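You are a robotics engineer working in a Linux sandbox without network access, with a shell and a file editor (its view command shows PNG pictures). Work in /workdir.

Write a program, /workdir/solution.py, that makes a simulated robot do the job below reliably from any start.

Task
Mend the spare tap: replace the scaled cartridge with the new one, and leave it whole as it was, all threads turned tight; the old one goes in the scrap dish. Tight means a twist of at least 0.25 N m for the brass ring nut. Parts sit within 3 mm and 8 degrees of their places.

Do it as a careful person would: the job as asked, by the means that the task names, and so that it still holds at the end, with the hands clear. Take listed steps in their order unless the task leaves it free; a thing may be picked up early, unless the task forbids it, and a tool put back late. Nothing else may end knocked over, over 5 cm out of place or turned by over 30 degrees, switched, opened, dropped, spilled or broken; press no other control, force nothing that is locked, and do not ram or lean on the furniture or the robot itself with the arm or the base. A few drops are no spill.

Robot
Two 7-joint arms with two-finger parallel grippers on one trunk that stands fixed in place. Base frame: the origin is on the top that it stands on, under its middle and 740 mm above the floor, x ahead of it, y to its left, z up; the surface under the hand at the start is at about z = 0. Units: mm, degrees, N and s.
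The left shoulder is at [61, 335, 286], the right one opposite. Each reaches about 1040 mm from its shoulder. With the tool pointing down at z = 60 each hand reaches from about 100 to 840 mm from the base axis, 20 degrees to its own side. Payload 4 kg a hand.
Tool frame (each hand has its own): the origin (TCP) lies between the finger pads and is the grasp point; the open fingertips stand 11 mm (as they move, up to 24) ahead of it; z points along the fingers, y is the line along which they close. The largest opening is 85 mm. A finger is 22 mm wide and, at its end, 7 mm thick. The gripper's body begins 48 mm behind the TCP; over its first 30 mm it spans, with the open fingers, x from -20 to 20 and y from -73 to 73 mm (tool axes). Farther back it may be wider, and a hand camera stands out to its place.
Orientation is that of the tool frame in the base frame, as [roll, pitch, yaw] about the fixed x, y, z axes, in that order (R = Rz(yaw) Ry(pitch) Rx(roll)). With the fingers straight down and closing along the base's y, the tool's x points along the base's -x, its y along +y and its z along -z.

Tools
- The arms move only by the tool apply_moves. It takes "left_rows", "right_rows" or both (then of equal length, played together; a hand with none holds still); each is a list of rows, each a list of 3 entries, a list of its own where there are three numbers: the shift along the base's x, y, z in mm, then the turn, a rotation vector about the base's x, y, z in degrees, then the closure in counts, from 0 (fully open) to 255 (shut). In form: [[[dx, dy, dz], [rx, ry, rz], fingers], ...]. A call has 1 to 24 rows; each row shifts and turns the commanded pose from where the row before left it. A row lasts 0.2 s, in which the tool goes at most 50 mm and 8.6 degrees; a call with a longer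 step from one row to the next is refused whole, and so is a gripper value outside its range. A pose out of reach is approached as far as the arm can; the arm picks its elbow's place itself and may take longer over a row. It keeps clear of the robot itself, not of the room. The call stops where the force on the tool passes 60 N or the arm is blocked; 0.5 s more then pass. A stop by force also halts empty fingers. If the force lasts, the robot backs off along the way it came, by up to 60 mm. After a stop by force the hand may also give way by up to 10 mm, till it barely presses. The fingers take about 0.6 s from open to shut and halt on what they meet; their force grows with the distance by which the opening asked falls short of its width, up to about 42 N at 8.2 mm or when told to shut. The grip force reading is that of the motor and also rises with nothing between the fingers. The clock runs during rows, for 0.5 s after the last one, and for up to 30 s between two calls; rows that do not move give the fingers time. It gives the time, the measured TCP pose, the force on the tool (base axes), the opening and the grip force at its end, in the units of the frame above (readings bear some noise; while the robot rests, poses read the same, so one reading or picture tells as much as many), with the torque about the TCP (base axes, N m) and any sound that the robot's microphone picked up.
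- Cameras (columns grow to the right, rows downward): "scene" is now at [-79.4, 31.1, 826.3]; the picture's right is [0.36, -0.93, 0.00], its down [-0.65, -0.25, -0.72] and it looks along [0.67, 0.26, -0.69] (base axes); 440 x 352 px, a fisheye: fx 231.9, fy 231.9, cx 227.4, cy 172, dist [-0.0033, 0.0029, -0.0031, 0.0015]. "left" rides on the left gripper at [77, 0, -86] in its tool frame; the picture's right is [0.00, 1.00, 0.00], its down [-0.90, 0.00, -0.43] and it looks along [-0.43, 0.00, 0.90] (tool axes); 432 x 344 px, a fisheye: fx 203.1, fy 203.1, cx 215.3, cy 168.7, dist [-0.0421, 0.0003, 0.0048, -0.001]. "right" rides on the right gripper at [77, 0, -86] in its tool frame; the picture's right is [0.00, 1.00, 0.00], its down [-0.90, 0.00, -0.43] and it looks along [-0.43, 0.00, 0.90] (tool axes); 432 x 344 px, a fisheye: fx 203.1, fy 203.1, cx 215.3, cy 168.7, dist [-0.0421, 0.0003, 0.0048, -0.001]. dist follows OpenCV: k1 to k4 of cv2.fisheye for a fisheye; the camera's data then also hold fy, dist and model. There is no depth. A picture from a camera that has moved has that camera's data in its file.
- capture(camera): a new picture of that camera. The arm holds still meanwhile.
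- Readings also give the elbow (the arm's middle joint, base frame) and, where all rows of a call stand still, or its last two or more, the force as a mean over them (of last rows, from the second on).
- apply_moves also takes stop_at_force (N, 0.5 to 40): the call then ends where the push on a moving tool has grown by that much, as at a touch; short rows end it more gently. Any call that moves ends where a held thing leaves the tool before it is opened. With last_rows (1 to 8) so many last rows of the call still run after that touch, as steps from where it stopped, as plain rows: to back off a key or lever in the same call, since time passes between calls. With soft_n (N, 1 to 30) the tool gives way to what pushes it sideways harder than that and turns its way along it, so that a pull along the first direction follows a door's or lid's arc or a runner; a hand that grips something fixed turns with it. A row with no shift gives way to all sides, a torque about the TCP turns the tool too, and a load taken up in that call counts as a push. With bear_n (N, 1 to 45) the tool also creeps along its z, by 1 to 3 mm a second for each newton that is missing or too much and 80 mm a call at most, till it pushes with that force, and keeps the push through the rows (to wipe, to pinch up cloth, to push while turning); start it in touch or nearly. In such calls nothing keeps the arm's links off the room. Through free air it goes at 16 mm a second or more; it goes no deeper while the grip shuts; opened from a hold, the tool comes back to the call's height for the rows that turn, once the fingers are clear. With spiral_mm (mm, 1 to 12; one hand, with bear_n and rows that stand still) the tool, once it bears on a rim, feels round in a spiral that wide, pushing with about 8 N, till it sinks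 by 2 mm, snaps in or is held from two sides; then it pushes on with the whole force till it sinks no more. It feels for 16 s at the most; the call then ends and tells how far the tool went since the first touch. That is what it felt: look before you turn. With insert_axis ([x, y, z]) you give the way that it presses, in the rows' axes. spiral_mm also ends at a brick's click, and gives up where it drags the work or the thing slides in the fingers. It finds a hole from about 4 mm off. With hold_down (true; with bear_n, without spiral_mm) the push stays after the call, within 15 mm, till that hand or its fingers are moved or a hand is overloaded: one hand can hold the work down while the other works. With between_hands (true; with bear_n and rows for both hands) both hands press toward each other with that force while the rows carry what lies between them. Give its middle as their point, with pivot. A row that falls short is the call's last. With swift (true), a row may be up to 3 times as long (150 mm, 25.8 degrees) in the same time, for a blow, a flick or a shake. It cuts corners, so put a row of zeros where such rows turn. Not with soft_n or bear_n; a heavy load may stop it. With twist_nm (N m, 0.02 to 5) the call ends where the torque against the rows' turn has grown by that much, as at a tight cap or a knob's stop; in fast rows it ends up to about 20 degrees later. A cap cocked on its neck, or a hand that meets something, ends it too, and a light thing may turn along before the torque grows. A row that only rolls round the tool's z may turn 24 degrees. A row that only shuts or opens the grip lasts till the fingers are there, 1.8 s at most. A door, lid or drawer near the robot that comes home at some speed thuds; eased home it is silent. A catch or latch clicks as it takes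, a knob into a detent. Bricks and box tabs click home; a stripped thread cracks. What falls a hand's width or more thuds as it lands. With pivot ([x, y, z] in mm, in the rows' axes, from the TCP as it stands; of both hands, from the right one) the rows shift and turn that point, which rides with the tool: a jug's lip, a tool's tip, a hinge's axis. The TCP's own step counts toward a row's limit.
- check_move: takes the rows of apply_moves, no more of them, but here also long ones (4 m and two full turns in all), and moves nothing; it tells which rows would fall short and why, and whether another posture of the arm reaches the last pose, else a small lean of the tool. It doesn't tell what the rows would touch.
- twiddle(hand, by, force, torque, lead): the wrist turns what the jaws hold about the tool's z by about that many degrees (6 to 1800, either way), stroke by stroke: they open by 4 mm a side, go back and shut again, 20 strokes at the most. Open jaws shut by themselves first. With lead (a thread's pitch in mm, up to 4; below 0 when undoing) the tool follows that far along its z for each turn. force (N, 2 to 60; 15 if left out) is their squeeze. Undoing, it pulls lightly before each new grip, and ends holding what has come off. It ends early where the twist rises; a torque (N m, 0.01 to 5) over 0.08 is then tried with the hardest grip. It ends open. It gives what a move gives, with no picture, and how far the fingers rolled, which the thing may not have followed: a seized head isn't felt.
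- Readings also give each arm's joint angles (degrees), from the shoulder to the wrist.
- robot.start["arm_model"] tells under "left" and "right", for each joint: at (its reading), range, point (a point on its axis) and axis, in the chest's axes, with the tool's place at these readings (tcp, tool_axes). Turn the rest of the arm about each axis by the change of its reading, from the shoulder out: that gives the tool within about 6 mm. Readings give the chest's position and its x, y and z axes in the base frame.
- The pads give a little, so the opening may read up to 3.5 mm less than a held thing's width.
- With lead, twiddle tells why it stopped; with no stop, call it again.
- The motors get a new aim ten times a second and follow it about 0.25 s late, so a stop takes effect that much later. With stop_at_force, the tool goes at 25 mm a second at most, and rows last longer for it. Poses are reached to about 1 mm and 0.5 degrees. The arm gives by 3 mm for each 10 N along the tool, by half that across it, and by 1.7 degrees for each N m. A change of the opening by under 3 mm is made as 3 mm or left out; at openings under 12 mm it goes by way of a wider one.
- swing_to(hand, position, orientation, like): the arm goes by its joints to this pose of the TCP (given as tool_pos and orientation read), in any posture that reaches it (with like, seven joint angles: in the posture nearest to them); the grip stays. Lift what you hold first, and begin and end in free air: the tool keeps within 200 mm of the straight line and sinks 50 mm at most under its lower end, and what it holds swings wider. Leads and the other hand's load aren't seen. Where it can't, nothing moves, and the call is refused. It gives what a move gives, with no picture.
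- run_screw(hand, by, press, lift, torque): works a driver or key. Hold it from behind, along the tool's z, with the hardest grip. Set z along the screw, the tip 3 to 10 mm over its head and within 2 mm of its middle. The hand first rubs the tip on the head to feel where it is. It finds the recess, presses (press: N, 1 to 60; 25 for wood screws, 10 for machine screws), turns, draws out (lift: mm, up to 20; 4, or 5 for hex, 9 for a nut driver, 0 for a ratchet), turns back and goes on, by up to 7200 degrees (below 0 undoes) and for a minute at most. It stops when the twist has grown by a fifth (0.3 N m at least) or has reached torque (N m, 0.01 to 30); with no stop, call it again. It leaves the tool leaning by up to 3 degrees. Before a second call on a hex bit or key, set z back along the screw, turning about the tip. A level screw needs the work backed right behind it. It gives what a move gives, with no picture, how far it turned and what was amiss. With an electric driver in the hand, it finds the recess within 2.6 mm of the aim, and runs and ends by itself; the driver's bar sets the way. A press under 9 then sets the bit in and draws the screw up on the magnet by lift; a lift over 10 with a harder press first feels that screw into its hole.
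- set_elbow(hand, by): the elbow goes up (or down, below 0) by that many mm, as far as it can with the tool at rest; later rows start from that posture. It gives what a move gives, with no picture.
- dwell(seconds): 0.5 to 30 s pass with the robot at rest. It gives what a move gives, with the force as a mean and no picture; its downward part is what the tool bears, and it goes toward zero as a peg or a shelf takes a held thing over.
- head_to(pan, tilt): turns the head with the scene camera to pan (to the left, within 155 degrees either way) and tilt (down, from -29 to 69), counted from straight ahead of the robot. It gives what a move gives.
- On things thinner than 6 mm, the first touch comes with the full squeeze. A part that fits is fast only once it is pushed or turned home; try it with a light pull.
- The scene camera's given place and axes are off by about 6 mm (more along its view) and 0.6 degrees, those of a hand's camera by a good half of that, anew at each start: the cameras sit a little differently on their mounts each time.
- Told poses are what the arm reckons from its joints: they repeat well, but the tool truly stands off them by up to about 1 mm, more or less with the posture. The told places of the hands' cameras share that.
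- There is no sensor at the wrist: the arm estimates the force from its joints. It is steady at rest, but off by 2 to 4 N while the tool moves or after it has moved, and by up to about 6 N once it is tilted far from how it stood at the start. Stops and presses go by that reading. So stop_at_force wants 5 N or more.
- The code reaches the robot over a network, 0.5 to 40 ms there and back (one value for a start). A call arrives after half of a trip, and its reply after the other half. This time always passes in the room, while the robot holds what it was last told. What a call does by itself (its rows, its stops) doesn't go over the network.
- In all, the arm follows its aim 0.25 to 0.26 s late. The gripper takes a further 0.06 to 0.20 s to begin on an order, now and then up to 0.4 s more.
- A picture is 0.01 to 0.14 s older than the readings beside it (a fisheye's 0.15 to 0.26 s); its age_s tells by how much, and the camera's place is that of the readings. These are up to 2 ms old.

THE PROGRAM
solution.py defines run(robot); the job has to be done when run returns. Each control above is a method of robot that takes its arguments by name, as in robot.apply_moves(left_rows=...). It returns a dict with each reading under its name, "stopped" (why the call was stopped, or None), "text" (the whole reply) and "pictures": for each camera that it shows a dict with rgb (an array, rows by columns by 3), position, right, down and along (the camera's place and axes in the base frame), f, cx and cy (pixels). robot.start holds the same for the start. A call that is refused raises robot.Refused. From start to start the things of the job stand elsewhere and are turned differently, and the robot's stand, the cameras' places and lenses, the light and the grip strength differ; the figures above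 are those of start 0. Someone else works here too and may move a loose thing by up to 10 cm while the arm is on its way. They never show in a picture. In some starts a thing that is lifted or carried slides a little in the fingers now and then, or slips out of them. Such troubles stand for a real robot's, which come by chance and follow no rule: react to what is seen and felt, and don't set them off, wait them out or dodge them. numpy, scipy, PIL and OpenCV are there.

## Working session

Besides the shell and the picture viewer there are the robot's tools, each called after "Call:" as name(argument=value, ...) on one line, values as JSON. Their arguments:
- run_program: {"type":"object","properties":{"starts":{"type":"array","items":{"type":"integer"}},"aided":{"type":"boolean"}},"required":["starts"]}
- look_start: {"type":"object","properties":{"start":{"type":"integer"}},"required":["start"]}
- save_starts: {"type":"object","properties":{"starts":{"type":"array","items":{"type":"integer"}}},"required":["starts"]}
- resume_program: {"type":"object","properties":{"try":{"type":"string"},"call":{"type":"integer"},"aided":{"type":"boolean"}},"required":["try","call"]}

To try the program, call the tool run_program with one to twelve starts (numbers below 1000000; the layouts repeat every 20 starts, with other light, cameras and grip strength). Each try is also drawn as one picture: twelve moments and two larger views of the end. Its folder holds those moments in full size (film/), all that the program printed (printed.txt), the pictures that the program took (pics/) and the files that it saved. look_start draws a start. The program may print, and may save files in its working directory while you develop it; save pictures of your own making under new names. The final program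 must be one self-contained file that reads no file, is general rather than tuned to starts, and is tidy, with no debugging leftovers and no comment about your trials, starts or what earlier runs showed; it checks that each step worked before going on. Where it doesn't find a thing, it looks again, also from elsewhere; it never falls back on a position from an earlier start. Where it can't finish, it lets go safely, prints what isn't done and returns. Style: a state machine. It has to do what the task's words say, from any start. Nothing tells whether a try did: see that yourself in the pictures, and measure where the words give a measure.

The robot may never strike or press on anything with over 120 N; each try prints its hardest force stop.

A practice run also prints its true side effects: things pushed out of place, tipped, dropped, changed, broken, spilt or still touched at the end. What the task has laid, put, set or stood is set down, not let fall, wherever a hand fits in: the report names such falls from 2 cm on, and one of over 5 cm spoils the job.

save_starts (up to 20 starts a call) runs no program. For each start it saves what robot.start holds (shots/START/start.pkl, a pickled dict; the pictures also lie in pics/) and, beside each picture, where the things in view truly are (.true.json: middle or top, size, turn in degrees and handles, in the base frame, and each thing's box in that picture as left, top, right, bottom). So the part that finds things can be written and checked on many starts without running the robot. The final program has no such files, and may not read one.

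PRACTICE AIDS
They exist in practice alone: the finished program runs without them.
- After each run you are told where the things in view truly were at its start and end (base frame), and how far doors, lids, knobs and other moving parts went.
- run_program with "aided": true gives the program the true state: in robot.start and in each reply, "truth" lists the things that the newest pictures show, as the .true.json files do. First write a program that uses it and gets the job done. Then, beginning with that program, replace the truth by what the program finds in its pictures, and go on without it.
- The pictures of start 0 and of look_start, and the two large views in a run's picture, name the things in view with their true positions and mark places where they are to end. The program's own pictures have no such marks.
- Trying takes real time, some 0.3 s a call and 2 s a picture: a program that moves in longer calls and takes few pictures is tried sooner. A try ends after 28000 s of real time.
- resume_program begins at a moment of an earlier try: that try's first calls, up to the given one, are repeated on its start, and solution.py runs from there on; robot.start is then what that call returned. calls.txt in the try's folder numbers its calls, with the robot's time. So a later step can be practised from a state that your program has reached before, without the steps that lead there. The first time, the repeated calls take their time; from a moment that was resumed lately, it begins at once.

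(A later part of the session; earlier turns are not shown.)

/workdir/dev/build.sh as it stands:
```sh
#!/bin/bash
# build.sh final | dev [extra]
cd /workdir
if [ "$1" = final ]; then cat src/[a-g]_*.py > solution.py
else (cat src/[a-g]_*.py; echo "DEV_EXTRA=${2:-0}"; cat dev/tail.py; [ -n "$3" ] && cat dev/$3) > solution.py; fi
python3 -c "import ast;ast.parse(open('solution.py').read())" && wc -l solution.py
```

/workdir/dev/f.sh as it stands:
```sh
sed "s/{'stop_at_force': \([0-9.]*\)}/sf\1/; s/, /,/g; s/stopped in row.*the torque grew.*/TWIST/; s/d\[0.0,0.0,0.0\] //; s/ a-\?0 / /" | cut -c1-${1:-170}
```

View /workdir/pics/a.png

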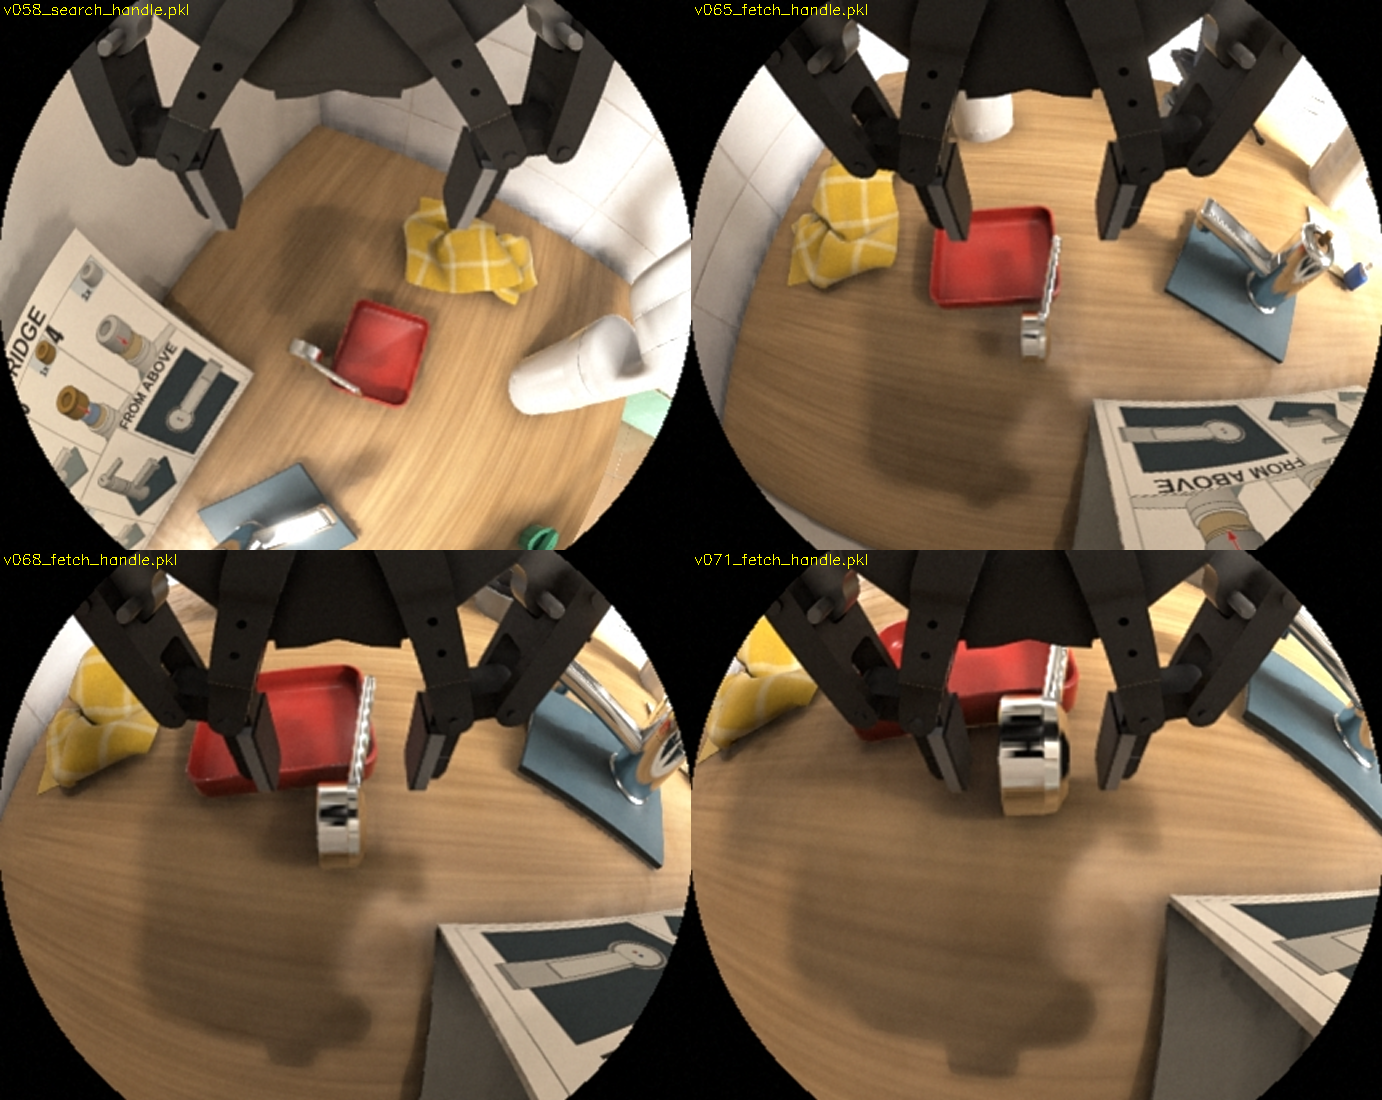

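```bash
cd /workdir && dev/build.sh dev 0 && rm -rf dev/src_030 && cp -r src dev/src_030
```

```text
1610 solution.py
```

Call:
run_program(starts=[302,312,313,314,315,316,317,318,319,321,323,325], aided=true)

```text
start 302: the program ran to its end; ended at 762 s after 470 calls; force stops 0; side effects: none; picture: runs/030_start302/film.png
truly, at the start (base frame, mm): spare mixer tap middle [291.0, 27.0, 52.0], turned -116.0 degrees; new cartridge middle [267.0, 287.0, 41.0], turned 57.0 degrees; chrome dome cover middle [306.0, 58.0, 111.0], turned -116.0 degrees; mixer handle middle [291.0, 27.0, 149.0], turned -116.0 degrees; scrap dish top [300.0, -264.0, 4.0], turned -80.0 degrees; spare tap leaflet middle [531.0, 58.0, 133.0], turned -90.0 degrees; scrap dish middle [300.0, -264.0, 13.0], turned -80.0 degrees
truly, at the end (base frame, mm): spare mixer tap middle [291.0, 27.0, 52.0], turned -116.0 degrees; new cartridge middle [305.0, 59.0, 113.0], turned -40.0 degrees; chrome dome cover middle [306.0, 59.0, 111.0], turned 145.0 degrees; mixer handle middle [290.0, 28.0, 149.0], turned -117.0 degrees; scaled cartridge middle [315.0, -259.0, 37.0], turned -163.0 degrees; scrap dish top [300.0, -264.0, 4.0], turned -80.0 degrees; spare tap leaflet middle [531.0, 58.0, 133.0], turned -90.0 degrees; cartridge board middle [201.0, 271.0, 4.0], turned -108.0 degrees
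take_off (scaled cartridge): the part slipped out of the fingers
fetch (new cartridge): the part slipped out of the fingers
fetch (handle): the part slipped out of the fingers
The tap is mended.
real 1354 calls 470

start 312: the program ran to its end; ended at 578 s after 364 calls; force stops 0; side effects: none; picture: runs/030_start312/film.png
truly, at the start (base frame, mm): spare mixer tap middle [355.0, -12.0, 52.0], turned -46.0 degrees; new cartridge middle [305.0, 198.0, 41.0], turned 48.0 degrees; chrome dome cover middle [330.0, 13.0, 111.0], turned -46.0 degrees; mixer handle middle [354.0, -11.0, 149.0], turned -46.0 degrees; scrap dish top [284.0, -234.0, 4.0], turned -125.0 degrees; cartridge board middle [350.0, 229.0, 4.0], turned -58.0 degrees; spare tap leaflet middle [599.0, -40.0, 133.0], turned -90.0 degrees
truly, at the end (base frame, mm): spare mixer tap middle [353.0, -13.0, 52.0], turned -45.0 degrees; new cartridge middle [329.0, 12.0, 113.0], turned 75.0 degrees; chrome dome cover middle [329.0, 12.0, 111.0], turned -45.0 degrees; mixer handle middle [353.0, -13.0, 149.0], turned -46.0 degrees; scaled cartridge middle [298.0, -230.0, 37.0], turned -157.0 degrees; scrap dish top [284.0, -234.0, 4.0], turned -125.0 degrees; spare tap leaflet middle [599.0, -40.0, 133.0], turned -90.0 degrees; cartridge board middle [350.0, 229.0, 4.0], turned -58.0 degrees; scrap dish middle [284.0, -234.0, 13.0], turned -125.0 degrees
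The tap is mended.
real 1082 calls 364

start 313: the program ran to its end; ended at 601 s after 390 calls; force stops 0; side effects: none; picture: runs/030_start313/film.png
truly, at the start (base frame, mm): spare mixer tap middle [281.0, -19.0, 52.0], turned -133.0 degrees; new cartridge middle [210.0, 259.0, 41.0], turned 58.0 degrees; chrome dome cover middle [305.0, 6.0, 111.0], turned -133.0 degrees; mixer handle middle [281.0, -19.0, 149.0], turned -133.0 degrees; scrap dish top [269.0, -253.0, 4.0], turned -60.0 degrees; spare tap leaflet middle [527.0, 51.0, 133.0], turned -93.0 degrees; cartridge board middle [240.0, 222.0, 4.0], turned -70.0 degrees
truly, at the end (base frame, mm): spare mixer tap middle [281.0, -19.0, 52.0], turned -133.0 degrees; new cartridge middle [305.0, 6.0, 113.0], turned 77.0 degrees; chrome dome cover middle [305.0, 6.0, 111.0], turned -138.0 degrees; mixer handle middle [281.0, -19.0, 149.0], turned -134.0 degrees; scaled cartridge middle [262.0, -253.0, 37.0], turned -158.0 degrees; scrap dish top [269.0, -253.0, 4.0], turned -60.0 degrees; spare tap leaflet middle [527.0, 51.0, 133.0], turned -93.0 degrees; cartridge board middle [240.0, 222.0, 4.0], turned -70.0 degrees; scrap dish middle [269.0, -253.0, 13.0], turned -60.0 degrees
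The tap is mended.
real 1140 calls 390

start 314: the program ran to its end; ended at 582 s after 367 calls; force stops 0; side effects: none; picture: runs/030_start314/film.png
truly, at the start (base frame, mm): spare mixer tap middle [293.0, 24.0, 52.0], turned -40.0 degrees; new cartridge middle [252.0, 250.0, 41.0], turned -112.0 degrees; chrome dome cover middle [267.0, 46.0, 111.0], turned -40.0 degrees; mixer handle middle [293.0, 24.0, 149.0], turned -40.0 degrees; scrap dish top [286.0, -271.0, 4.0], turned -83.0 degrees; spare tap leaflet middle [530.0, -6.0, 133.0], turned -92.0 degrees; scrap dish middle [286.0, -271.0, 13.0], turned -83.0 degrees; cartridge board middle [276.0, 260.0, 4.0], turned -90.0 degrees
truly, at the end (base frame, mm): spare mixer tap middle [292.0, 24.0, 52.0], turned -40.0 degrees; new cartridge middle [265.0, 46.0, 113.0], turned -96.0 degrees; chrome dome cover middle [266.0, 46.0, 111.0], turned -121.0 degrees; mixer handle middle [292.0, 23.0, 149.0], turned -41.0 degrees; scaled cartridge middle [278.0, -273.0, 37.0], turned -164.0 degrees; scrap dish top [286.0, -271.0, 4.0], turned -83.0 degrees; spare tap leaflet middle [530.0, -6.0, 133.0], turned -92.0 degrees; cartridge board middle [276.0, 260.0, 4.0], turned -90.0 degrees
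The tap is mended.
real 1137 calls 367

start 315: the program ran to its end; ended at 1121 s after 706 calls; force stops 0; side effects: none; picture: runs/030_start315/film.png
truly, at the start (base frame, mm): spare mixer tap middle [213.0, 18.0, 52.0], turned -125.0 degrees; new cartridge middle [253.0, 209.0, 41.0], turned -136.0 degrees; chrome dome cover middle [233.0, 46.0, 111.0], turned -125.0 degrees; mixer handle middle [213.0, 18.0, 149.0], turned -125.0 degrees; scrap dish top [361.0, -231.0, 4.0], turned -108.0 degrees; spare tap leaflet middle [578.0, -27.0, 133.0], turned -95.0 degrees; scrap dish middle [361.0, -231.0, 13.0], turned -108.0 degrees
truly, at the end (base frame, mm): spare mixer tap middle [213.0, 18.0, 52.0], turned -125.0 degrees; new cartridge middle [233.0, 46.0, 113.0], turned -125.0 degrees; brass ring nut middle [464.0, -368.0, 13.0], turned -100.0 degrees; chrome dome cover middle [380.0, 149.0, 19.0], turned -76.0 degrees; mixer handle middle [332.0, -81.0, 18.0], turned -135.0 degrees; scaled cartridge middle [361.0, -232.0, 37.0], turned -161.0 degrees; scrap dish top [361.0, -231.0, 4.0], turned -108.0 degrees; scrap dish middle [361.0, -231.0, 13.0], turned -108.0 degrees; yellow tea towel middle [296.0, -487.0, 20.0], its own corners [[298.0, -472.0, 1.0], [414.0, -550.0, 2.0], [319.0, -459.0, 2.0], [159.0, -499.0, 2.0]], 20% lying open; spare tap leaflet middle [578.0, -27.0, 133.0], turned -95.0 degrees
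offer (new cartridge): the part slipped out of the fingers
fetch (ring nut): the part slipped out of the fingers
offer (ring nut): it does not go on
offer (ring nut): it does not go on
offer (ring nut): it does not go on
offer (ring nut): it does not go on
offer (ring nut): it does not go on
offer (ring nut): it does not go on
fetch (ring nut): the part slipped out of the fingers
stand_up (ring nut): the arm was stopped: stopped in row 5 (right hand): the arm was blocked (upper arm on something outside); the commanded pose is now the measured one
stand_up (ring nut): the arm was stopped: stopped in row 5 (right hand): the arm was blocked (upper arm on something outside); the commanded pose is now the measured one
stand_up (ring nut): the arm was stopped: stopped in row 5 (right hand): the arm was blocked (upper arm on something outside); the commanded pose is now the measured one
Not done: the handle is on the table.
Not done: the dome cover is on the table.
Not done: the ring nut is on the table.
real 1933 calls 706

start 316: the program ran to its end; ended at 771 s after 474 calls; force stops 0; side effects: none; picture: runs/030_start316/film.png
truly, at the start (base frame, mm): spare mixer tap middle [275.0, 35.0, 52.0], turned -152.0 degrees; new cartridge middle [417.0, 231.0, 41.0], turned 115.0 degrees; chrome dome cover middle [306.0, 52.0, 111.0], turned -152.0 degrees; mixer handle middle [276.0, 36.0, 149.0], turned -152.0 degrees; scrap dish top [412.0, -253.0, 4.0], turned -84.0 degrees; cartridge board middle [385.0, 259.0, 4.0], turned -88.0 degrees; spare tap leaflet middle [621.0, -44.0, 133.0], turned -86.0 degrees; scrap dish middle [412.0, -253.0, 13.0], turned -84.0 degrees
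truly, at the end (base frame, mm): spare mixer tap middle [276.0, 35.0, 52.0], turned -153.0 degrees; new cartridge middle [307.0, 51.0, 113.0], turned -26.0 degrees; chrome dome cover middle [307.0, 51.0, 111.0], turned 127.0 degrees; mixer handle middle [277.0, 35.0, 149.0], turned -152.0 degrees; scaled cartridge middle [412.0, -255.0, 37.0], turned -168.0 degrees; scrap dish top [412.0, -253.0, 4.0], turned -84.0 degrees; cartridge board middle [385.0, 259.0, 4.0], turned -88.0 degrees; spare tap leaflet middle [621.0, -44.0, 133.0], turned -86.0 degrees; coarse filter middle [35.0, -105.0, 30.0], turned -96.0 degrees; mill crank middle [35.0, 175.0, 13.0], turned -178.0 degrees
park (handle): the part slipped out of the fingers
fetch (new cartridge): the part slipped out of the fingers
The tap is mended.
real 1443 calls 474

start 317: the program ran to its end; ended at 654 s after 409 calls; force stops 0; side effects: none; picture: runs/030_start317/film.png
truly, at the start (base frame, mm): spare mixer tap middle [391.0, -108.0, 52.0], turned -71.0 degrees; new cartridge middle [356.0, 189.0, 41.0], turned -159.0 degrees; chrome dome cover middle [380.0, -76.0, 111.0], turned -71.0 degrees; mixer handle middle [391.0, -108.0, 149.0], turned -71.0 degrees; scrap dish top [345.0, -324.0, 4.0], turned -86.0 degrees; cartridge board middle [338.0, 133.0, 4.0], turned -71.0 degrees; scrap dish middle [345.0, -324.0, 13.0], turned -86.0 degrees; spare tap leaflet middle [617.0, -119.0, 133.0], turned -95.0 degrees
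truly, at the end (base frame, mm): spare mixer tap middle [391.0, -108.0, 52.0], turned -71.0 degrees; new cartridge middle [380.0, -75.0, 113.0], turned -155.0 degrees; chrome dome cover middle [379.0, -75.0, 111.0], turned 129.0 degrees; mixer handle middle [390.0, -108.0, 149.0], turned -71.0 degrees; scaled cartridge middle [343.0, -325.0, 37.0], turned -177.0 degrees; scrap dish top [345.0, -324.0, 4.0], turned -86.0 degrees; spare tap leaflet middle [617.0, -119.0, 133.0], turned -95.0 degrees; cartridge board middle [338.0, 133.0, 4.0], turned -71.0 degrees; scrap dish middle [345.0, -324.0, 13.0], turned -86.0 degrees
The tap is mended.
real 1202 calls 409

start 318: the program ran to its end; ended at 604 s after 362 calls; force stops 0; side effects: none; picture: runs/030_start318/film.png
truly, at the start (base frame, mm): spare mixer tap middle [230.0, 44.0, 52.0], turned -90.0 degrees; new cartridge middle [323.0, 254.0, 41.0], turned 90.0 degrees; chrome dome cover middle [230.0, 79.0, 111.0], turned -90.0 degrees; mixer handle middle [230.0, 44.0, 149.0], turned -90.0 degrees; scrap dish top [362.0, -189.0, 4.0], turned -109.0 degrees; spare tap leaflet middle [570.0, -68.0, 133.0], turned -86.0 degrees; scrap dish middle [362.0, -189.0, 13.0], turned -109.0 degrees; cartridge board middle [281.0, 251.0, 4.0], turned -77.0 degrees
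truly, at the end (base frame, mm): spare mixer tap middle [230.0, 44.0, 52.0], turned -90.0 degrees; new cartridge middle [229.0, 79.0, 113.0], turned 69.0 degrees; chrome dome cover middle [230.0, 79.0, 111.0], turned 177.0 degrees; mixer handle middle [230.0, 44.0, 149.0], turned -91.0 degrees; scaled cartridge middle [365.0, -188.0, 37.0], turned -154.0 degrees; scrap dish top [362.0, -188.0, 4.0], turned -109.0 degrees; cartridge board middle [281.0, 251.0, 4.0], turned -77.0 degrees; mill crank middle [-15.0, 175.0, 13.0], turned -178.0 degrees; coarse filter middle [-15.0, -105.0, 30.0], turned -96.0 degrees; spare tap leaflet middle [570.0, -68.0, 133.0], turned -86.0 degrees; scrap dish middle [362.0, -188.0, 13.0], turned -109.0 degrees
The tap is mended.
real 1118 calls 362

start 319: the program ran to its end; ended at 569 s after 348 calls; force stops 0; side effects: none; picture: runs/030_start319/film.png
truly, at the start (base frame, mm): spare mixer tap middle [394.0, -9.0, 52.0], turned -91.0 degrees; new cartridge middle [367.0, 237.0, 41.0], turned -178.0 degrees; chrome dome cover middle [395.0, 26.0, 111.0], turned -91.0 degrees; mixer handle middle [394.0, -8.0, 149.0], turned -91.0 degrees; scrap dish top [356.0, -202.0, 4.0], turned -112.0 degrees; scrap dish middle [356.0, -202.0, 13.0], turned -112.0 degrees; spare tap leaflet middle [616.0, -63.0, 133.0], turned -85.0 degrees; cartridge board middle [400.0, 207.0, 4.0], turned -106.0 degrees
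truly, at the end (base frame, mm): spare mixer tap middle [394.0, -9.0, 52.0], turned -91.0 degrees; new cartridge middle [395.0, 26.0, 113.0], turned 166.0 degrees; chrome dome cover middle [395.0, 26.0, 111.0], turned 168.0 degrees; mixer handle middle [394.0, -8.0, 149.0], turned -91.0 degrees; scaled cartridge middle [355.0, -200.0, 37.0], turned -155.0 degrees; scrap dish top [356.0, -202.0, 4.0], turned -112.0 degrees; spare tap leaflet middle [616.0, -63.0, 133.0], turned -85.0 degrees; cartridge board middle [400.0, 207.0, 4.0], turned -106.0 degrees; scrap dish middle [356.0, -202.0, 13.0], turned -112.0 degrees
The tap is mended.
real 1120 calls 348

start 321: the program ran to its end; ended at 557 s after 346 calls; force stops 0; side effects: none; picture: runs/030_start321/film.png
truly, at the start (base frame, mm): spare mixer tap middle [279.0, -74.0, 52.0], turned -59.0 degrees; new cartridge middle [307.0, 182.0, 41.0], turned -118.0 degrees; chrome dome cover middle [261.0, -44.0, 111.0], turned -59.0 degrees; mixer handle middle [279.0, -74.0, 149.0], turned -59.0 degrees; scrap dish top [292.0, -314.0, 4.0], turned -117.0 degrees; spare tap leaflet middle [575.0, -144.0, 133.0], turned -94.0 degrees; scrap dish middle [292.0, -314.0, 13.0], turned -117.0 degrees; cartridge board middle [330.0, 160.0, 4.0], turned -64.0 degrees
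truly, at the end (base frame, mm): spare mixer tap middle [278.0, -74.0, 52.0], turned -59.0 degrees; new cartridge middle [261.0, -45.0, 113.0], turned -107.0 degrees; chrome dome cover middle [260.0, -44.0, 111.0], turned -154.0 degrees; mixer handle middle [277.0, -74.0, 149.0], turned -60.0 degrees; scaled cartridge middle [288.0, -316.0, 37.0], turned -174.0 degrees; scrap dish top [292.0, -314.0, 4.0], turned -117.0 degrees; cartridge board middle [330.0, 160.0, 4.0], turned -64.0 degrees; spare tap leaflet middle [575.0, -144.0, 133.0], turned -94.0 degrees; scrap dish middle [292.0, -314.0, 13.0], turned -117.0 degrees; coarse filter middle [-15.0, -205.0, 30.0], turned -95.0 degrees; mill crank middle [-15.0, 75.0, 13.0], turned -178.0 degrees
The tap is mended.
real 1067 calls 346

start 323: the program ran to its end; ended at 558 s after 355 calls; force stops 0; side effects: none; picture: runs/030_start323/film.png
truly, at the start (base frame, mm): spare mixer tap middle [212.0, 24.0, 52.0], turned -42.0 degrees; new cartridge middle [256.0, 199.0, 41.0], turned 129.0 degrees; chrome dome cover middle [186.0, 47.0, 111.0], turned -42.0 degrees; mixer handle middle [212.0, 25.0, 149.0], turned -42.0 degrees; scrap dish top [313.0, -220.0, 4.0], turned -94.0 degrees; spare tap leaflet middle [523.0, -42.0, 133.0], turned -87.0 degrees; cartridge board middle [305.0, 250.0, 4.0], turned -84.0 degrees
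truly, at the end (base frame, mm): spare mixer tap middle [210.0, 24.0, 52.0], turned -40.0 degrees; new cartridge middle [183.0, 47.0, 113.0], turned 95.0 degrees; chrome dome cover middle [184.0, 46.0, 111.0], turned -100.0 degrees; mixer handle middle [209.0, 24.0, 149.0], turned -42.0 degrees; scaled cartridge middle [311.0, -220.0, 37.0], turned -153.0 degrees; scrap dish top [313.0, -220.0, 4.0], turned -94.0 degrees; cartridge board middle [305.0, 250.0, 4.0], turned -83.0 degrees; coarse filter middle [-65.0, -105.0, 30.0], turned -96.0 degrees; spare tap leaflet middle [523.0, -42.0, 133.0], turned -87.0 degrees; mill crank middle [-65.0, 175.0, 13.0], turned -178.0 degrees; scrap dish middle [313.0, -220.0, 13.0], turned -94.0 degrees
The tap is mended.
real 1077 calls 355

start 325: the program ran to its end; ended at 588 s after 357 calls; force stops 0; side effects: none; picture: runs/030_start325/film.png
truly, at the start (base frame, mm): spare mixer tap middle [430.0, -9.0, 52.0], turned -101.0 degrees; new cartridge middle [328.0, 231.0, 41.0], turned -155.0 degrees; chrome dome cover middle [437.0, 26.0, 111.0], turned -101.0 degrees; mixer handle middle [430.0, -8.0, 149.0], turned -101.0 degrees; scrap dish top [377.0, -261.0, 4.0], turned -115.0 degrees; scrap dish middle [377.0, -261.0, 13.0], turned -115.0 degrees; cartridge board middle [375.0, 193.0, 4.0], turned -102.0 degrees; spare tap leaflet middle [639.0, -31.0, 133.0], turned -91.0 degrees
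truly, at the end (base frame, mm): spare mixer tap middle [429.0, -8.0, 52.0], turned -101.0 degrees; new cartridge middle [437.0, 25.0, 113.0], turned 176.0 degrees; chrome dome cover middle [436.0, 26.0, 111.0], turned -113.0 degrees; mixer handle middle [430.0, -8.0, 149.0], turned -101.0 degrees; scaled cartridge middle [377.0, -264.0, 37.0], turned -176.0 degrees; scrap dish top [377.0, -261.0, 4.0], turned -115.0 degrees; spare tap leaflet middle [639.0, -31.0, 133.0], turned -91.0 degrees; cartridge board middle [375.0, 193.0, 4.0], turned -102.0 degrees; scrap dish middle [377.0, -261.0, 13.0], turned -115.0 degrees
fetch (ring nut): the part slipped out of the fingers
The tap is mended.
real 1096 calls 357
```

```bash
cd /workdir; grep -n ">>>" runs/030_start315/log.txt; n=$(grep -n "fetch (ring nut): the part slipped" runs/030_start315/log.txt | head -1 | cut -d: -f1); sed -n "$((n-6)),$((n+95))p" runs/030_start315/log.txt | bash dev/f.sh 170
```

```text
185:>>> offer (new cartridge): the part slipped out of the fingers
281:>>> fetch (ring nut): the part slipped out of the fingers
338:>>> offer (ring nut): it does not go on
382:>>> offer (ring nut): it does not go on
425:>>> offer (ring nut): it does not go on
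472:>>> offer (ring nut): it does not go on
517:>>> offer (ring nut): it does not go on
563:>>> offer (ring nut): it does not go on
607:>>> fetch (ring nut): the part slipped out of the fingers
666:>>> stand_up (ring nut): the arm was stopped: stopped in row 5 (right hand): the arm was blocked (upper arm on something outside); the commanded pose is now the measured one
703:>>> stand_up (ring nut): the arm was stopped: stopped in row 5 (right hand): the arm was blocked (upper arm on something outside); the commanded pose is now the measured one
743:>>> stand_up (ring nut): the arm was stopped: stopped in row 5 (right hand): the arm was blocked (upper arm on something outside); the commanded pose is now the measured one
750:>>> Not done: the handle is on the table.
751:>>> Not done: the dome cover is on the table.
752:>>> Not done: the ring nut is on the table.
753:>>> real 1933 calls 706
260 412 fetch:ring a75 g66  p [477.2,-380.3,25.0] F [0.7,0.0,-1.3] Tz 0.13 w 63.3 j [-24,43,-25,-28]  
261 413.2 ELBOW [318.0,-452.0,596.1] [319.2,-435.9,600.1] [-0.2  0.  -0.1] None []
262 414 fetch:ring a15 g66  p [477.0,-380.4,25.2] F [1.3,1.0,-2.6] Tz 0.2 w 63.3 j [-24,43,-24,-13]  
263 415 fetch:ring g255  p [477.0,-380.3,25.2] F [1.5,0.9,-2.5] Tz 0.15 w 46.8 j [-24,43,-24,-12]  
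264 416.6 ELBOW [317.1,-448.9,597.0] [319.0,-426.0,603.0] [0.  0.1 0. ] None []
265 418 fetch:ring d[0.0,0.0,118.6] g255  p [476.1,-380.6,143.7] F [0.9,-0.3,-0.4] Tz 0.1 w 0.0 j [-24,28,-24,1] STOP ['stopped in row 5 (right hand): the held thing left
>>> fetch (ring nut): the part slipped out of the fingers
266 419 recover:ring g207  p [476.1,-380.7,143.8] F [0.9,-0.2,-1.0] Tz 0.08 w 15.9 j [-24,28,-24,1]  
267 420.2 ELBOW [238.0,-416.0,657.0] [240.0,-384.0,663.0] [0. 0. 0.] None []
268 421 recover:ring d[0.0,0.0,71.2] g207  p [475.7,-380.5,214.8] F [2.0,-0.1,-0.8] Tz 0.14 w 15.9 j [-16,21,-12,11]  
269 423 search:ring g0  p [476.1,-380.4,214.8] F [1.2,1.3,-0.7] Tz 0.18 w 84.9 j [-16,21,-12,11]  
270 424 search:ring d[-48.7,50.1,45.1] a37 g0  p [427.4,-331.1,259.3] F [0.1,-0.8,-1.7] Tz 0.22 w 84.9 j [-18,12,-21,41]  
271 426 search:ring d[-48.7,50.1,45.1] a37 g0  p [378.9,-280.9,305.2] F [2.2,-0.8,-0.7] Tz 0.17 w 84.9 j [-17,4,-28,72]  
272 427 search:ring d[-48.7,50.1,45.1] a37 g0  p [329.9,-230.5,350.2] F [1.0,0.2,-1.3] Tz 0.15 w 84.9 j [-13,-3,-31,102]  
273 428 search:ring g0  p [330.2,-230.8,350.1] F [1.1,0.2,-1.4] Tz 0.15 w 84.9 j [-13,-3,-31,102]  
   TRUE ring nut [486.0,-474.0,13.0] yaw -167.0 tilt 180
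   FOUND ring nut [([478.0,-463.5,0.0],36,90,0.69),([478.0,-463.1,0.0],32,90,0.69),([483.7,-472.2,0.0],0,0,0.61)] 1.0s
276 430 fetch:ring g24  p [330.1,-230.8,350.1] F [1.1,0.3,-1.3] Tz 0.16 w 76.8 j [-13,-3,-31,102]  
277 432 fetch:ring d[30.8,-48.5,-28.1] a-36 g24  p [361.5,-279.9,322.1] F [-0.2,0.6,-1.3] Tz 0.21 w 76.8 j [-17,1,-27,74]  
278 434 fetch:ring d[30.8,-48.5,-28.1] a-36 g24  p [392.8,-328.1,293.6] F [3.2,-0.5,-1.2] Tz 0.25 w 76.8 j [-19,6,-21,45]  
279 435 fetch:ring d[30.8,-48.5,-28.1] a-36 g24  p [423.4,-376.3,265.7] F [0.8,0.1,-1.9] Tz 0.4 w 76.8 j [-19,12,-14,15]  
280 437 fetch:ring d[30.8,-48.5,-28.1] a-36 g24  p [454.7,-425.1,237.9] F [1.0,1.0,-1.0] Tz 0.29 w 76.8 j [-21,18,-9,-13]  
281 438 fetch:ring d[24.6,-38.8,-22.5] a-29 g24  p [479.9,-463.2,215.6] F [0.6,0.4,-1.3] Tz 0.06 w 76.8 j [-19,23,-1,-36]  
282 439 fetch:ring g24  p [479.7,-463.2,215.8] F [0.5,0.4,-1.4] Tz 0.07 w 76.8 j [-19,23,-1,-36]  
   TRUE ring nut [486.0,-474.0,13.0] yaw -167.0 tilt 180
   FOUND ring nut [([488.0,-476.0,0.0],0,0,0.54),([401.3,-532.3,8.0],101,90,0.32),([378.1,-422.9,8.0],113,90,0.25)] 0.8s
285 441 fetch:ring g24  p [479.7,-463.2,215.7] F [0.5,0.5,-1.4] Tz 0.07 w 76.8 j [-19,23,-1,-36]  
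286 443 fetch:ring d[8.3,-12.8,-0.7] a20 g24  p [488.1,-476.8,214.8] F [0.6,-0.3,-1.2] Tz 0.17 w 76.8 j [-23,25,-6,-17]  
   TRUE ring nut [486.0,-474.0,13.0] yaw -167.0 tilt 180
   FOUND ring nut [([489.0,-476.0,0.0],0,0,0.7),([484.9,-473.5,0.0],0,180,0.7),([403.7,-530.2,8.0],104,90,0.32)] 0.9s
288 444.5 ELBOW [219.1,-403.0,668.9] [219.1,-403.0,668.9] [0.1 0.  0.1] None []
289 446 fetch:ring d[0.9,0.8,-143.8] g24  p [488.6,-475.4,70.7] F [1.2,0.2,-1.8] Tz 0.19 w 76.8 j [-21,37,-4,-18]  
290 447 fetch:ring g24  p [488.6,-475.5,71.0] F [1.2,0.2,-1.9] Tz 0.19 w 76.8 j [-21,37,-4,-18]  
   TRUE ring nut [486.0,-474.0,13.0] yaw -167.0 tilt 180
   FOUND ring nut [([485.9,-474.8,0.0],0,0,0.71),([398.7,-468.6,8.0],95,90,0.38),([398.5,-468.0,8.0],98,90,0.38)] 1.0s
292 448.7 ELBOW [292.1,-426.9,623.1] [292.1,-426.9,623.1] [ 0.   0.  -0.1] None []
293 450 fetch:ring d[-2.7,0.7,0.0] g24  p [485.6,-475.0,71.2] F [0.1,-0.2,-1.4] Tz 0.22 w 76.8 j [-22,37,-4,-18]  
294 452 fetch:ring d[0.0,0.0,-46.2] g24 sf7.0 p [486.0,-474.7,25.3] F [2.0,-0.4,-1.2] Tz 0.34 w 76.8 j [-21,42,-3,-18]  
   TRUE ring nut [486.0,-474.0,13.0] yaw -167.0 tilt 180
   FOUND ring nut [([485.2,-474.6,0.0],0,180,0.87),([485.3,-474.2,0.0],0,180,0.87)] 0.5s
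296 455 fetch:ring g255  p [486.3,-474.7,24.8] F [1.5,-0.3,-0.5] Tz 0.3 w 47.1 j [-21,42,-3,-18]  
297 456 fetch:ring g66  p [486.3,-474.7,24.8] F [1.5,-0.1,-0.5] Tz 0.29 w 63.3 j [-21,42,-3,-18]  
298 456.4 ELBOW [321.1,-437.0,597.8] [321.1,-437.0,597.8] [0. 0. 0.] None []
299 458 fetch:ring a75 g66  p [486.3,-475.3,24.9] F [2.5,0.1,-1.1] Tz 0.29 w 63.3 j [-34,45,-23,36]  
300 458.9 ELBOW [300.1,-500.8,586.0] [303.8,-486.0,591.1] [-0.5  0.6  0.4] None []
301 460 fetch:ring a15 g66  p [486.0,-474.4,24.8] F [1.1,0.0,0.2] Tz 0.19 w 63.3 j [-34,45,-23,51]  
302 461 fetch:ring g255  p [486.1,-474.8,25.4] F [0.3,0.2,0.1] Tz 0.19 w 47.1 j [-34,45,-23,51]  
303 462.5 ELBOW [300.8,-497.9,587.1] [307.9,-475.1,594.0] [0.1 0.  0. ] None []
304 464 fetch:ring d[0.0,0.0,118.5] g255  p [485.6,-475.2,143.4] F [1.2,0.2,-4.4] Tz 0.01 w 47.1 j [-33,31,-21,63]  
305 465.5 ELBOW [239.0,-452.9,647.1] [252.2,-410.0,651.9] [ 0.3  0.3 -0.2] None []
306 467 fetch:ring d[0.0,0.0,71.1] g255  p [485.7,-474.7,214.2] F [0.6,0.2,-1.6] Tz -0.01 w 47.1 j [-21,24,-4,74]  
307 468 offer:ring d[-84.5,173.7,0.3] a-1 g255  p [401.3,-301.1,215.5] F [1.9,-0.1,-3.1] Tz 0.16 w 47.1 j [-4,12,-10,49]  
308 470 offer:ring d[-84.5,173.7,0.3] a-1 g255  p [316.7,-127.7,215.9] F [-0.5,-0.4,-3.3] Tz 0.15 w 46.8 j [20,10,-21,13]  
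309 472 offer:ring d[-84.5,173.7,0.3] a-1 g255  p [231.9,45.6,215.7] F [-1.1,-0.1,-2.0] Tz 0.09 w 46.8 j [46,22,-26,-21]  
   INHAND ring nut rel [0.9,0.7,0.7] tilt 179 yaw 139 z 215.7
   TAP moved 0.24 [232.2,46.2] [-0.9,-0.5]
311 473 offer:ring d[0.3,0.6,-32.7] g255  p [232.5,46.3,183.6] F [1.4,-0.3,-2.1] Tz 0.27 w 46.8 j [47,24,-25,-23]  
   INHAND ring nut rel [0.1,0.6,0.6] tilt 180 yaw 139 z 183.6
   TAP moved 0.53 [232.0,45.8] [-1.1,-0.9]
313 474 offer:ring d[-0.5,-0.5,-6.0] g255  p [232.6,45.7,177.3] F [0.4,-0.9,-2.3] Tz 0.37 w 46.8 j [47,25,-25,-23]  
314 479 offer:ring d[0.0,0.0,-46.7] g255 sf6.0 p [232.1,45.6,143.5] F [-0.7,1.0,-0.9] Tz 0.27 w 46.8 j [48,28,-24,-24] STOP 
315 480 offer:ring d[0.0,0.0,-26.5] g255 sf6.0 p [232.0,45.6,143.5] F [-0.5,1.0,-0.6] Tz 0.29 w 46.8 j [48,28,-24,-24] STOP 
316 497 offer:ring g255 {'bear_n': 8,'spiral_mm': 6} p [234.6,47.0,143.2] F [-6.0,-1.1,7.4] Tz 0.23 w 46.8 j [48,28,-23,-25]  ['the right tool went since the first touch:
>>> offer (ring nut): it does not go on
317 499 recover:ring d[0.0,0.0,71.8] g255  p [237.7,46.5,211.7] F [2.1,1.1,-2.0] Tz 0.1 w 46.8 j [47,22,-24,-22]  
319 500 park:ring d[0.0,0.0,3.3] g255  p [237.6,45.8,214.8] F [1.8,0.3,-2.5] Tz 0.12 w 46.8 j [47,22,-25,-22]  
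320 502 park:ring d[66.2,-118.3,0.1] a-36 g255  p [304.1,-72.7,214.7] F [1.7,1.0,-2.8] Tz 0.24 w 46.8 j [34,13,-15,-33]  
321 503 park:ring d[66.2,-118.3,0.1] a-36 g255  p [369.0,-191.2,214.1] F [0.6,-0.6,-2.9] Tz 0.28 w 46.8 j [21,11,-3,-42]  
322 505 park:ring d[66.2,-118.3,0.1] a-36 g255  p [436.1,-310.2,214.1] F [0.3,0.5,-3.2] Tz 0.22 w 46.8 j [10,15,9,-53]  
323 506 park:ring d[39.7,-71.0,0.0] a-21 g255  p [475.6,-380.4,215.0] F [2.0,-0.2,-0.9] Tz 0.19 w 46.8 j [4,20,15,-61]  
324 508 park:ring d[0.3,0.3,-107.1] g255  p [475.4,-379.4,107.4] F [0.0,-0.1,-1.0] Tz 0.21 w 46.8 j [2,30,13,-58]  
325 509 park:ring d[0.1,0.1,-42.9] g255  p [476.4,-379.8,65.4] F [1.0,-0.8,-1.5] Tz 0.19 w 46.8 j [2,35,12,-57]  
326 514 park:ring d[0.0,0.0,-47.6] g255 sf6.0 p [476.1,-379.8,25.4] F [-0.2,-0.2,1.2] Tz 0.29 w 46.8 j [1,40,11,-55] STOP 
327 515 park:ring d[0.0,0.0,-25.4] g255 sf6.0 p [476.3,-379.7,25.4] F [0.2,-0.3,-0.2] Tz 0.27 w 46.8 j [1,40,11,-55] STOP 
328 516 park:ring g67  p [476.3,-379.8,25.4] F [0.6,-0.5,-0.6] Tz 0.26 w 63.3 j [1,40,11,-55]  
329 518 park:ring d[0.0,0.0,118.5] g67  p [475.8,-379.5,144.4] F [1.1,0.7,-0.9] Tz 0.19 w 63.3 j [4,26,16,-59]  
330 519 park:ring d[0.0,0.0,71.1] g67  p [475.6,-379.3,214.8] F [0.9,-0.2,-0.4] Tz 0.05 w 63.3 j [6,20,17,-62]  
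332 520 fetch:ring g24  p [475.8,-379.5,214.6] F [1.0,-0.1,-0.3] Tz 0.07 w 77.1 j [5,20,17,-61]  
333 522 fetch:ring d[0.2,-0.5,0.4] a-6 g24  p [476.7,-380.3,215.4] F [-0.7,-0.2,-1.6] Tz 0.16 w 77.1 j [6,21,18,-67]  
   FOUND ring nut [([476.8,-383.8,0.0],0,0,0.68),([477.2,-383.7,0.0],0,0,0.68),([383.3,-445.6,8.0],100,90,0.23)] 0.7s
335 524 fetch:ring d[0.1,-3.5,-144.4] g24  p [475.9,-383.5,70.5] F [1.4,-0.7,-0.7] Tz 0.17 w 77.1 j [3,34,14,-61]  
336 525 fetch:ring g24  p [476.0,-383.6,70.9] F [1.2,-0.6,-0.9] Tz 0.12 w 77.1 j [3,34,14,-61]  
   FOUND ring nut [([477.4,-381.9,0.0],0,0,0.73),([478.0,-382.1,0.0],0,0,0.73),([386.8,-446.9,8.0],79,90,0.31)] 1.1s
338 527 fetch:ring d[1.4,1.7,0.0] g24  p [477.7,-381.9,71.1] F [0.5,-0.5,0.0] Tz 0.3 w 77.1 j [3,34,14,-61]  
339 530 fetch:ring d[0.0,0.0,-46.1] g24 sf7.0 p [477.4,-382.3,24.9] F [1.8,0.4,-1.7] Tz 0.31 w 77.1 j [1,40,12,-59]  
   FOUND ring nut [([475.0,-380.7,0.0],0,180,0.78),([475.5,-382.8,0.0],0,0,0.75),([375.9,-446.0,8.0],77,90,0.41)] 1.4s
341 533 fetch:ring g255  p [477.5,-382.2,25.2] F [1.2,1.0,-1.5] Tz 0.35 w 46.5 j [1,40,12,-59]  
342 535 fetch:ring g66  p [477.5,-382.3,25.1] F [1.2,0.8,-1.6] Tz 0.34 w 63.6 j [1,40,12,-59]  
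343 536 fetch:ring a75 g66  p [477.9,-382.4,25.1] F [0.6,0.2,-2.4] Tz 0.08 w 63.6 j [-13,40,-8,-9]  
344 537 fetch:ring a15 g66  p [477.7,-381.3,25.1] F [0.4,-0.3,-0.2] Tz 0.09 w 63.6 j [-15,40,-12,1]  
345 539 fetch:ring g255  p [477.5,-381.8,25.0] F [-0.8,-0.2,-0.6] Tz 0.13 w 46.5 j [-15,40,-12,1]  
346 539.4 ELBOW [321.0,-406.7,606.9] [321.0,-406.7,606.9] [0. 0. 0.] None []
347 541 fetch:ring d[0.0,0.0,118.8] g255  p [477.1,-381.4,144.4] F [2.8,2.0,-2.5] Tz 0.09 w 46.5 j [-20,28,-17,6]  
348 541.8 ELBOW [240.1,-400.1,659.8] [240.1,-400.1,659.8] [ 0.2 -0.2 -0.1] None []
349 543 fetch:ring d[0.0,0.0,71.2] g255  p [477.3,-382.0,215.1] F [1.0,0.1,-3.7] Tz 0.19 w 46.5 j [-21,22,-18,9]  
350 545 offer:ring d[-94.4,164.5,-0.0] a18 g255  p [382.6,-217.5,215.2] F [1.7,0.0,-2.2] Tz 0.12 w 46.5 j [-4,13,-28,-1]  
351 547 offer:ring d[-94.4,164.5,-0.0] a18 g255  p [289.2,-53.1,215.4] F [2.0,0.3,-3.4] Tz 0.19 w 46.5 j [20,17,-39,-20]  
352 548 offer:ring d[-56.6,98.7,-0.0] a11 g255  p [232.2,45.2,215.4] F [1.6,0.4,-3.2] Tz 0.2 w 46.5 j [36,25,-40,-28]  
   INHAND ring nut rel [0.3,0.8,0.4] tilt 180 yaw 56 z 215.4
   TAP moved 0.65 [232.5,46.1] [-0.6,-0.6]
354 550 offer:ring d[0.3,0.9,-32.4] g255  p [232.3,46.1,182.6] F [-0.7,0.1,-2.9] Tz 0.32 w 46.5 j [38,27,-39,-30]  
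   INHAND ring nut rel [0.3,0.6,-0.4] tilt 180 yaw 56 z 182.6
```

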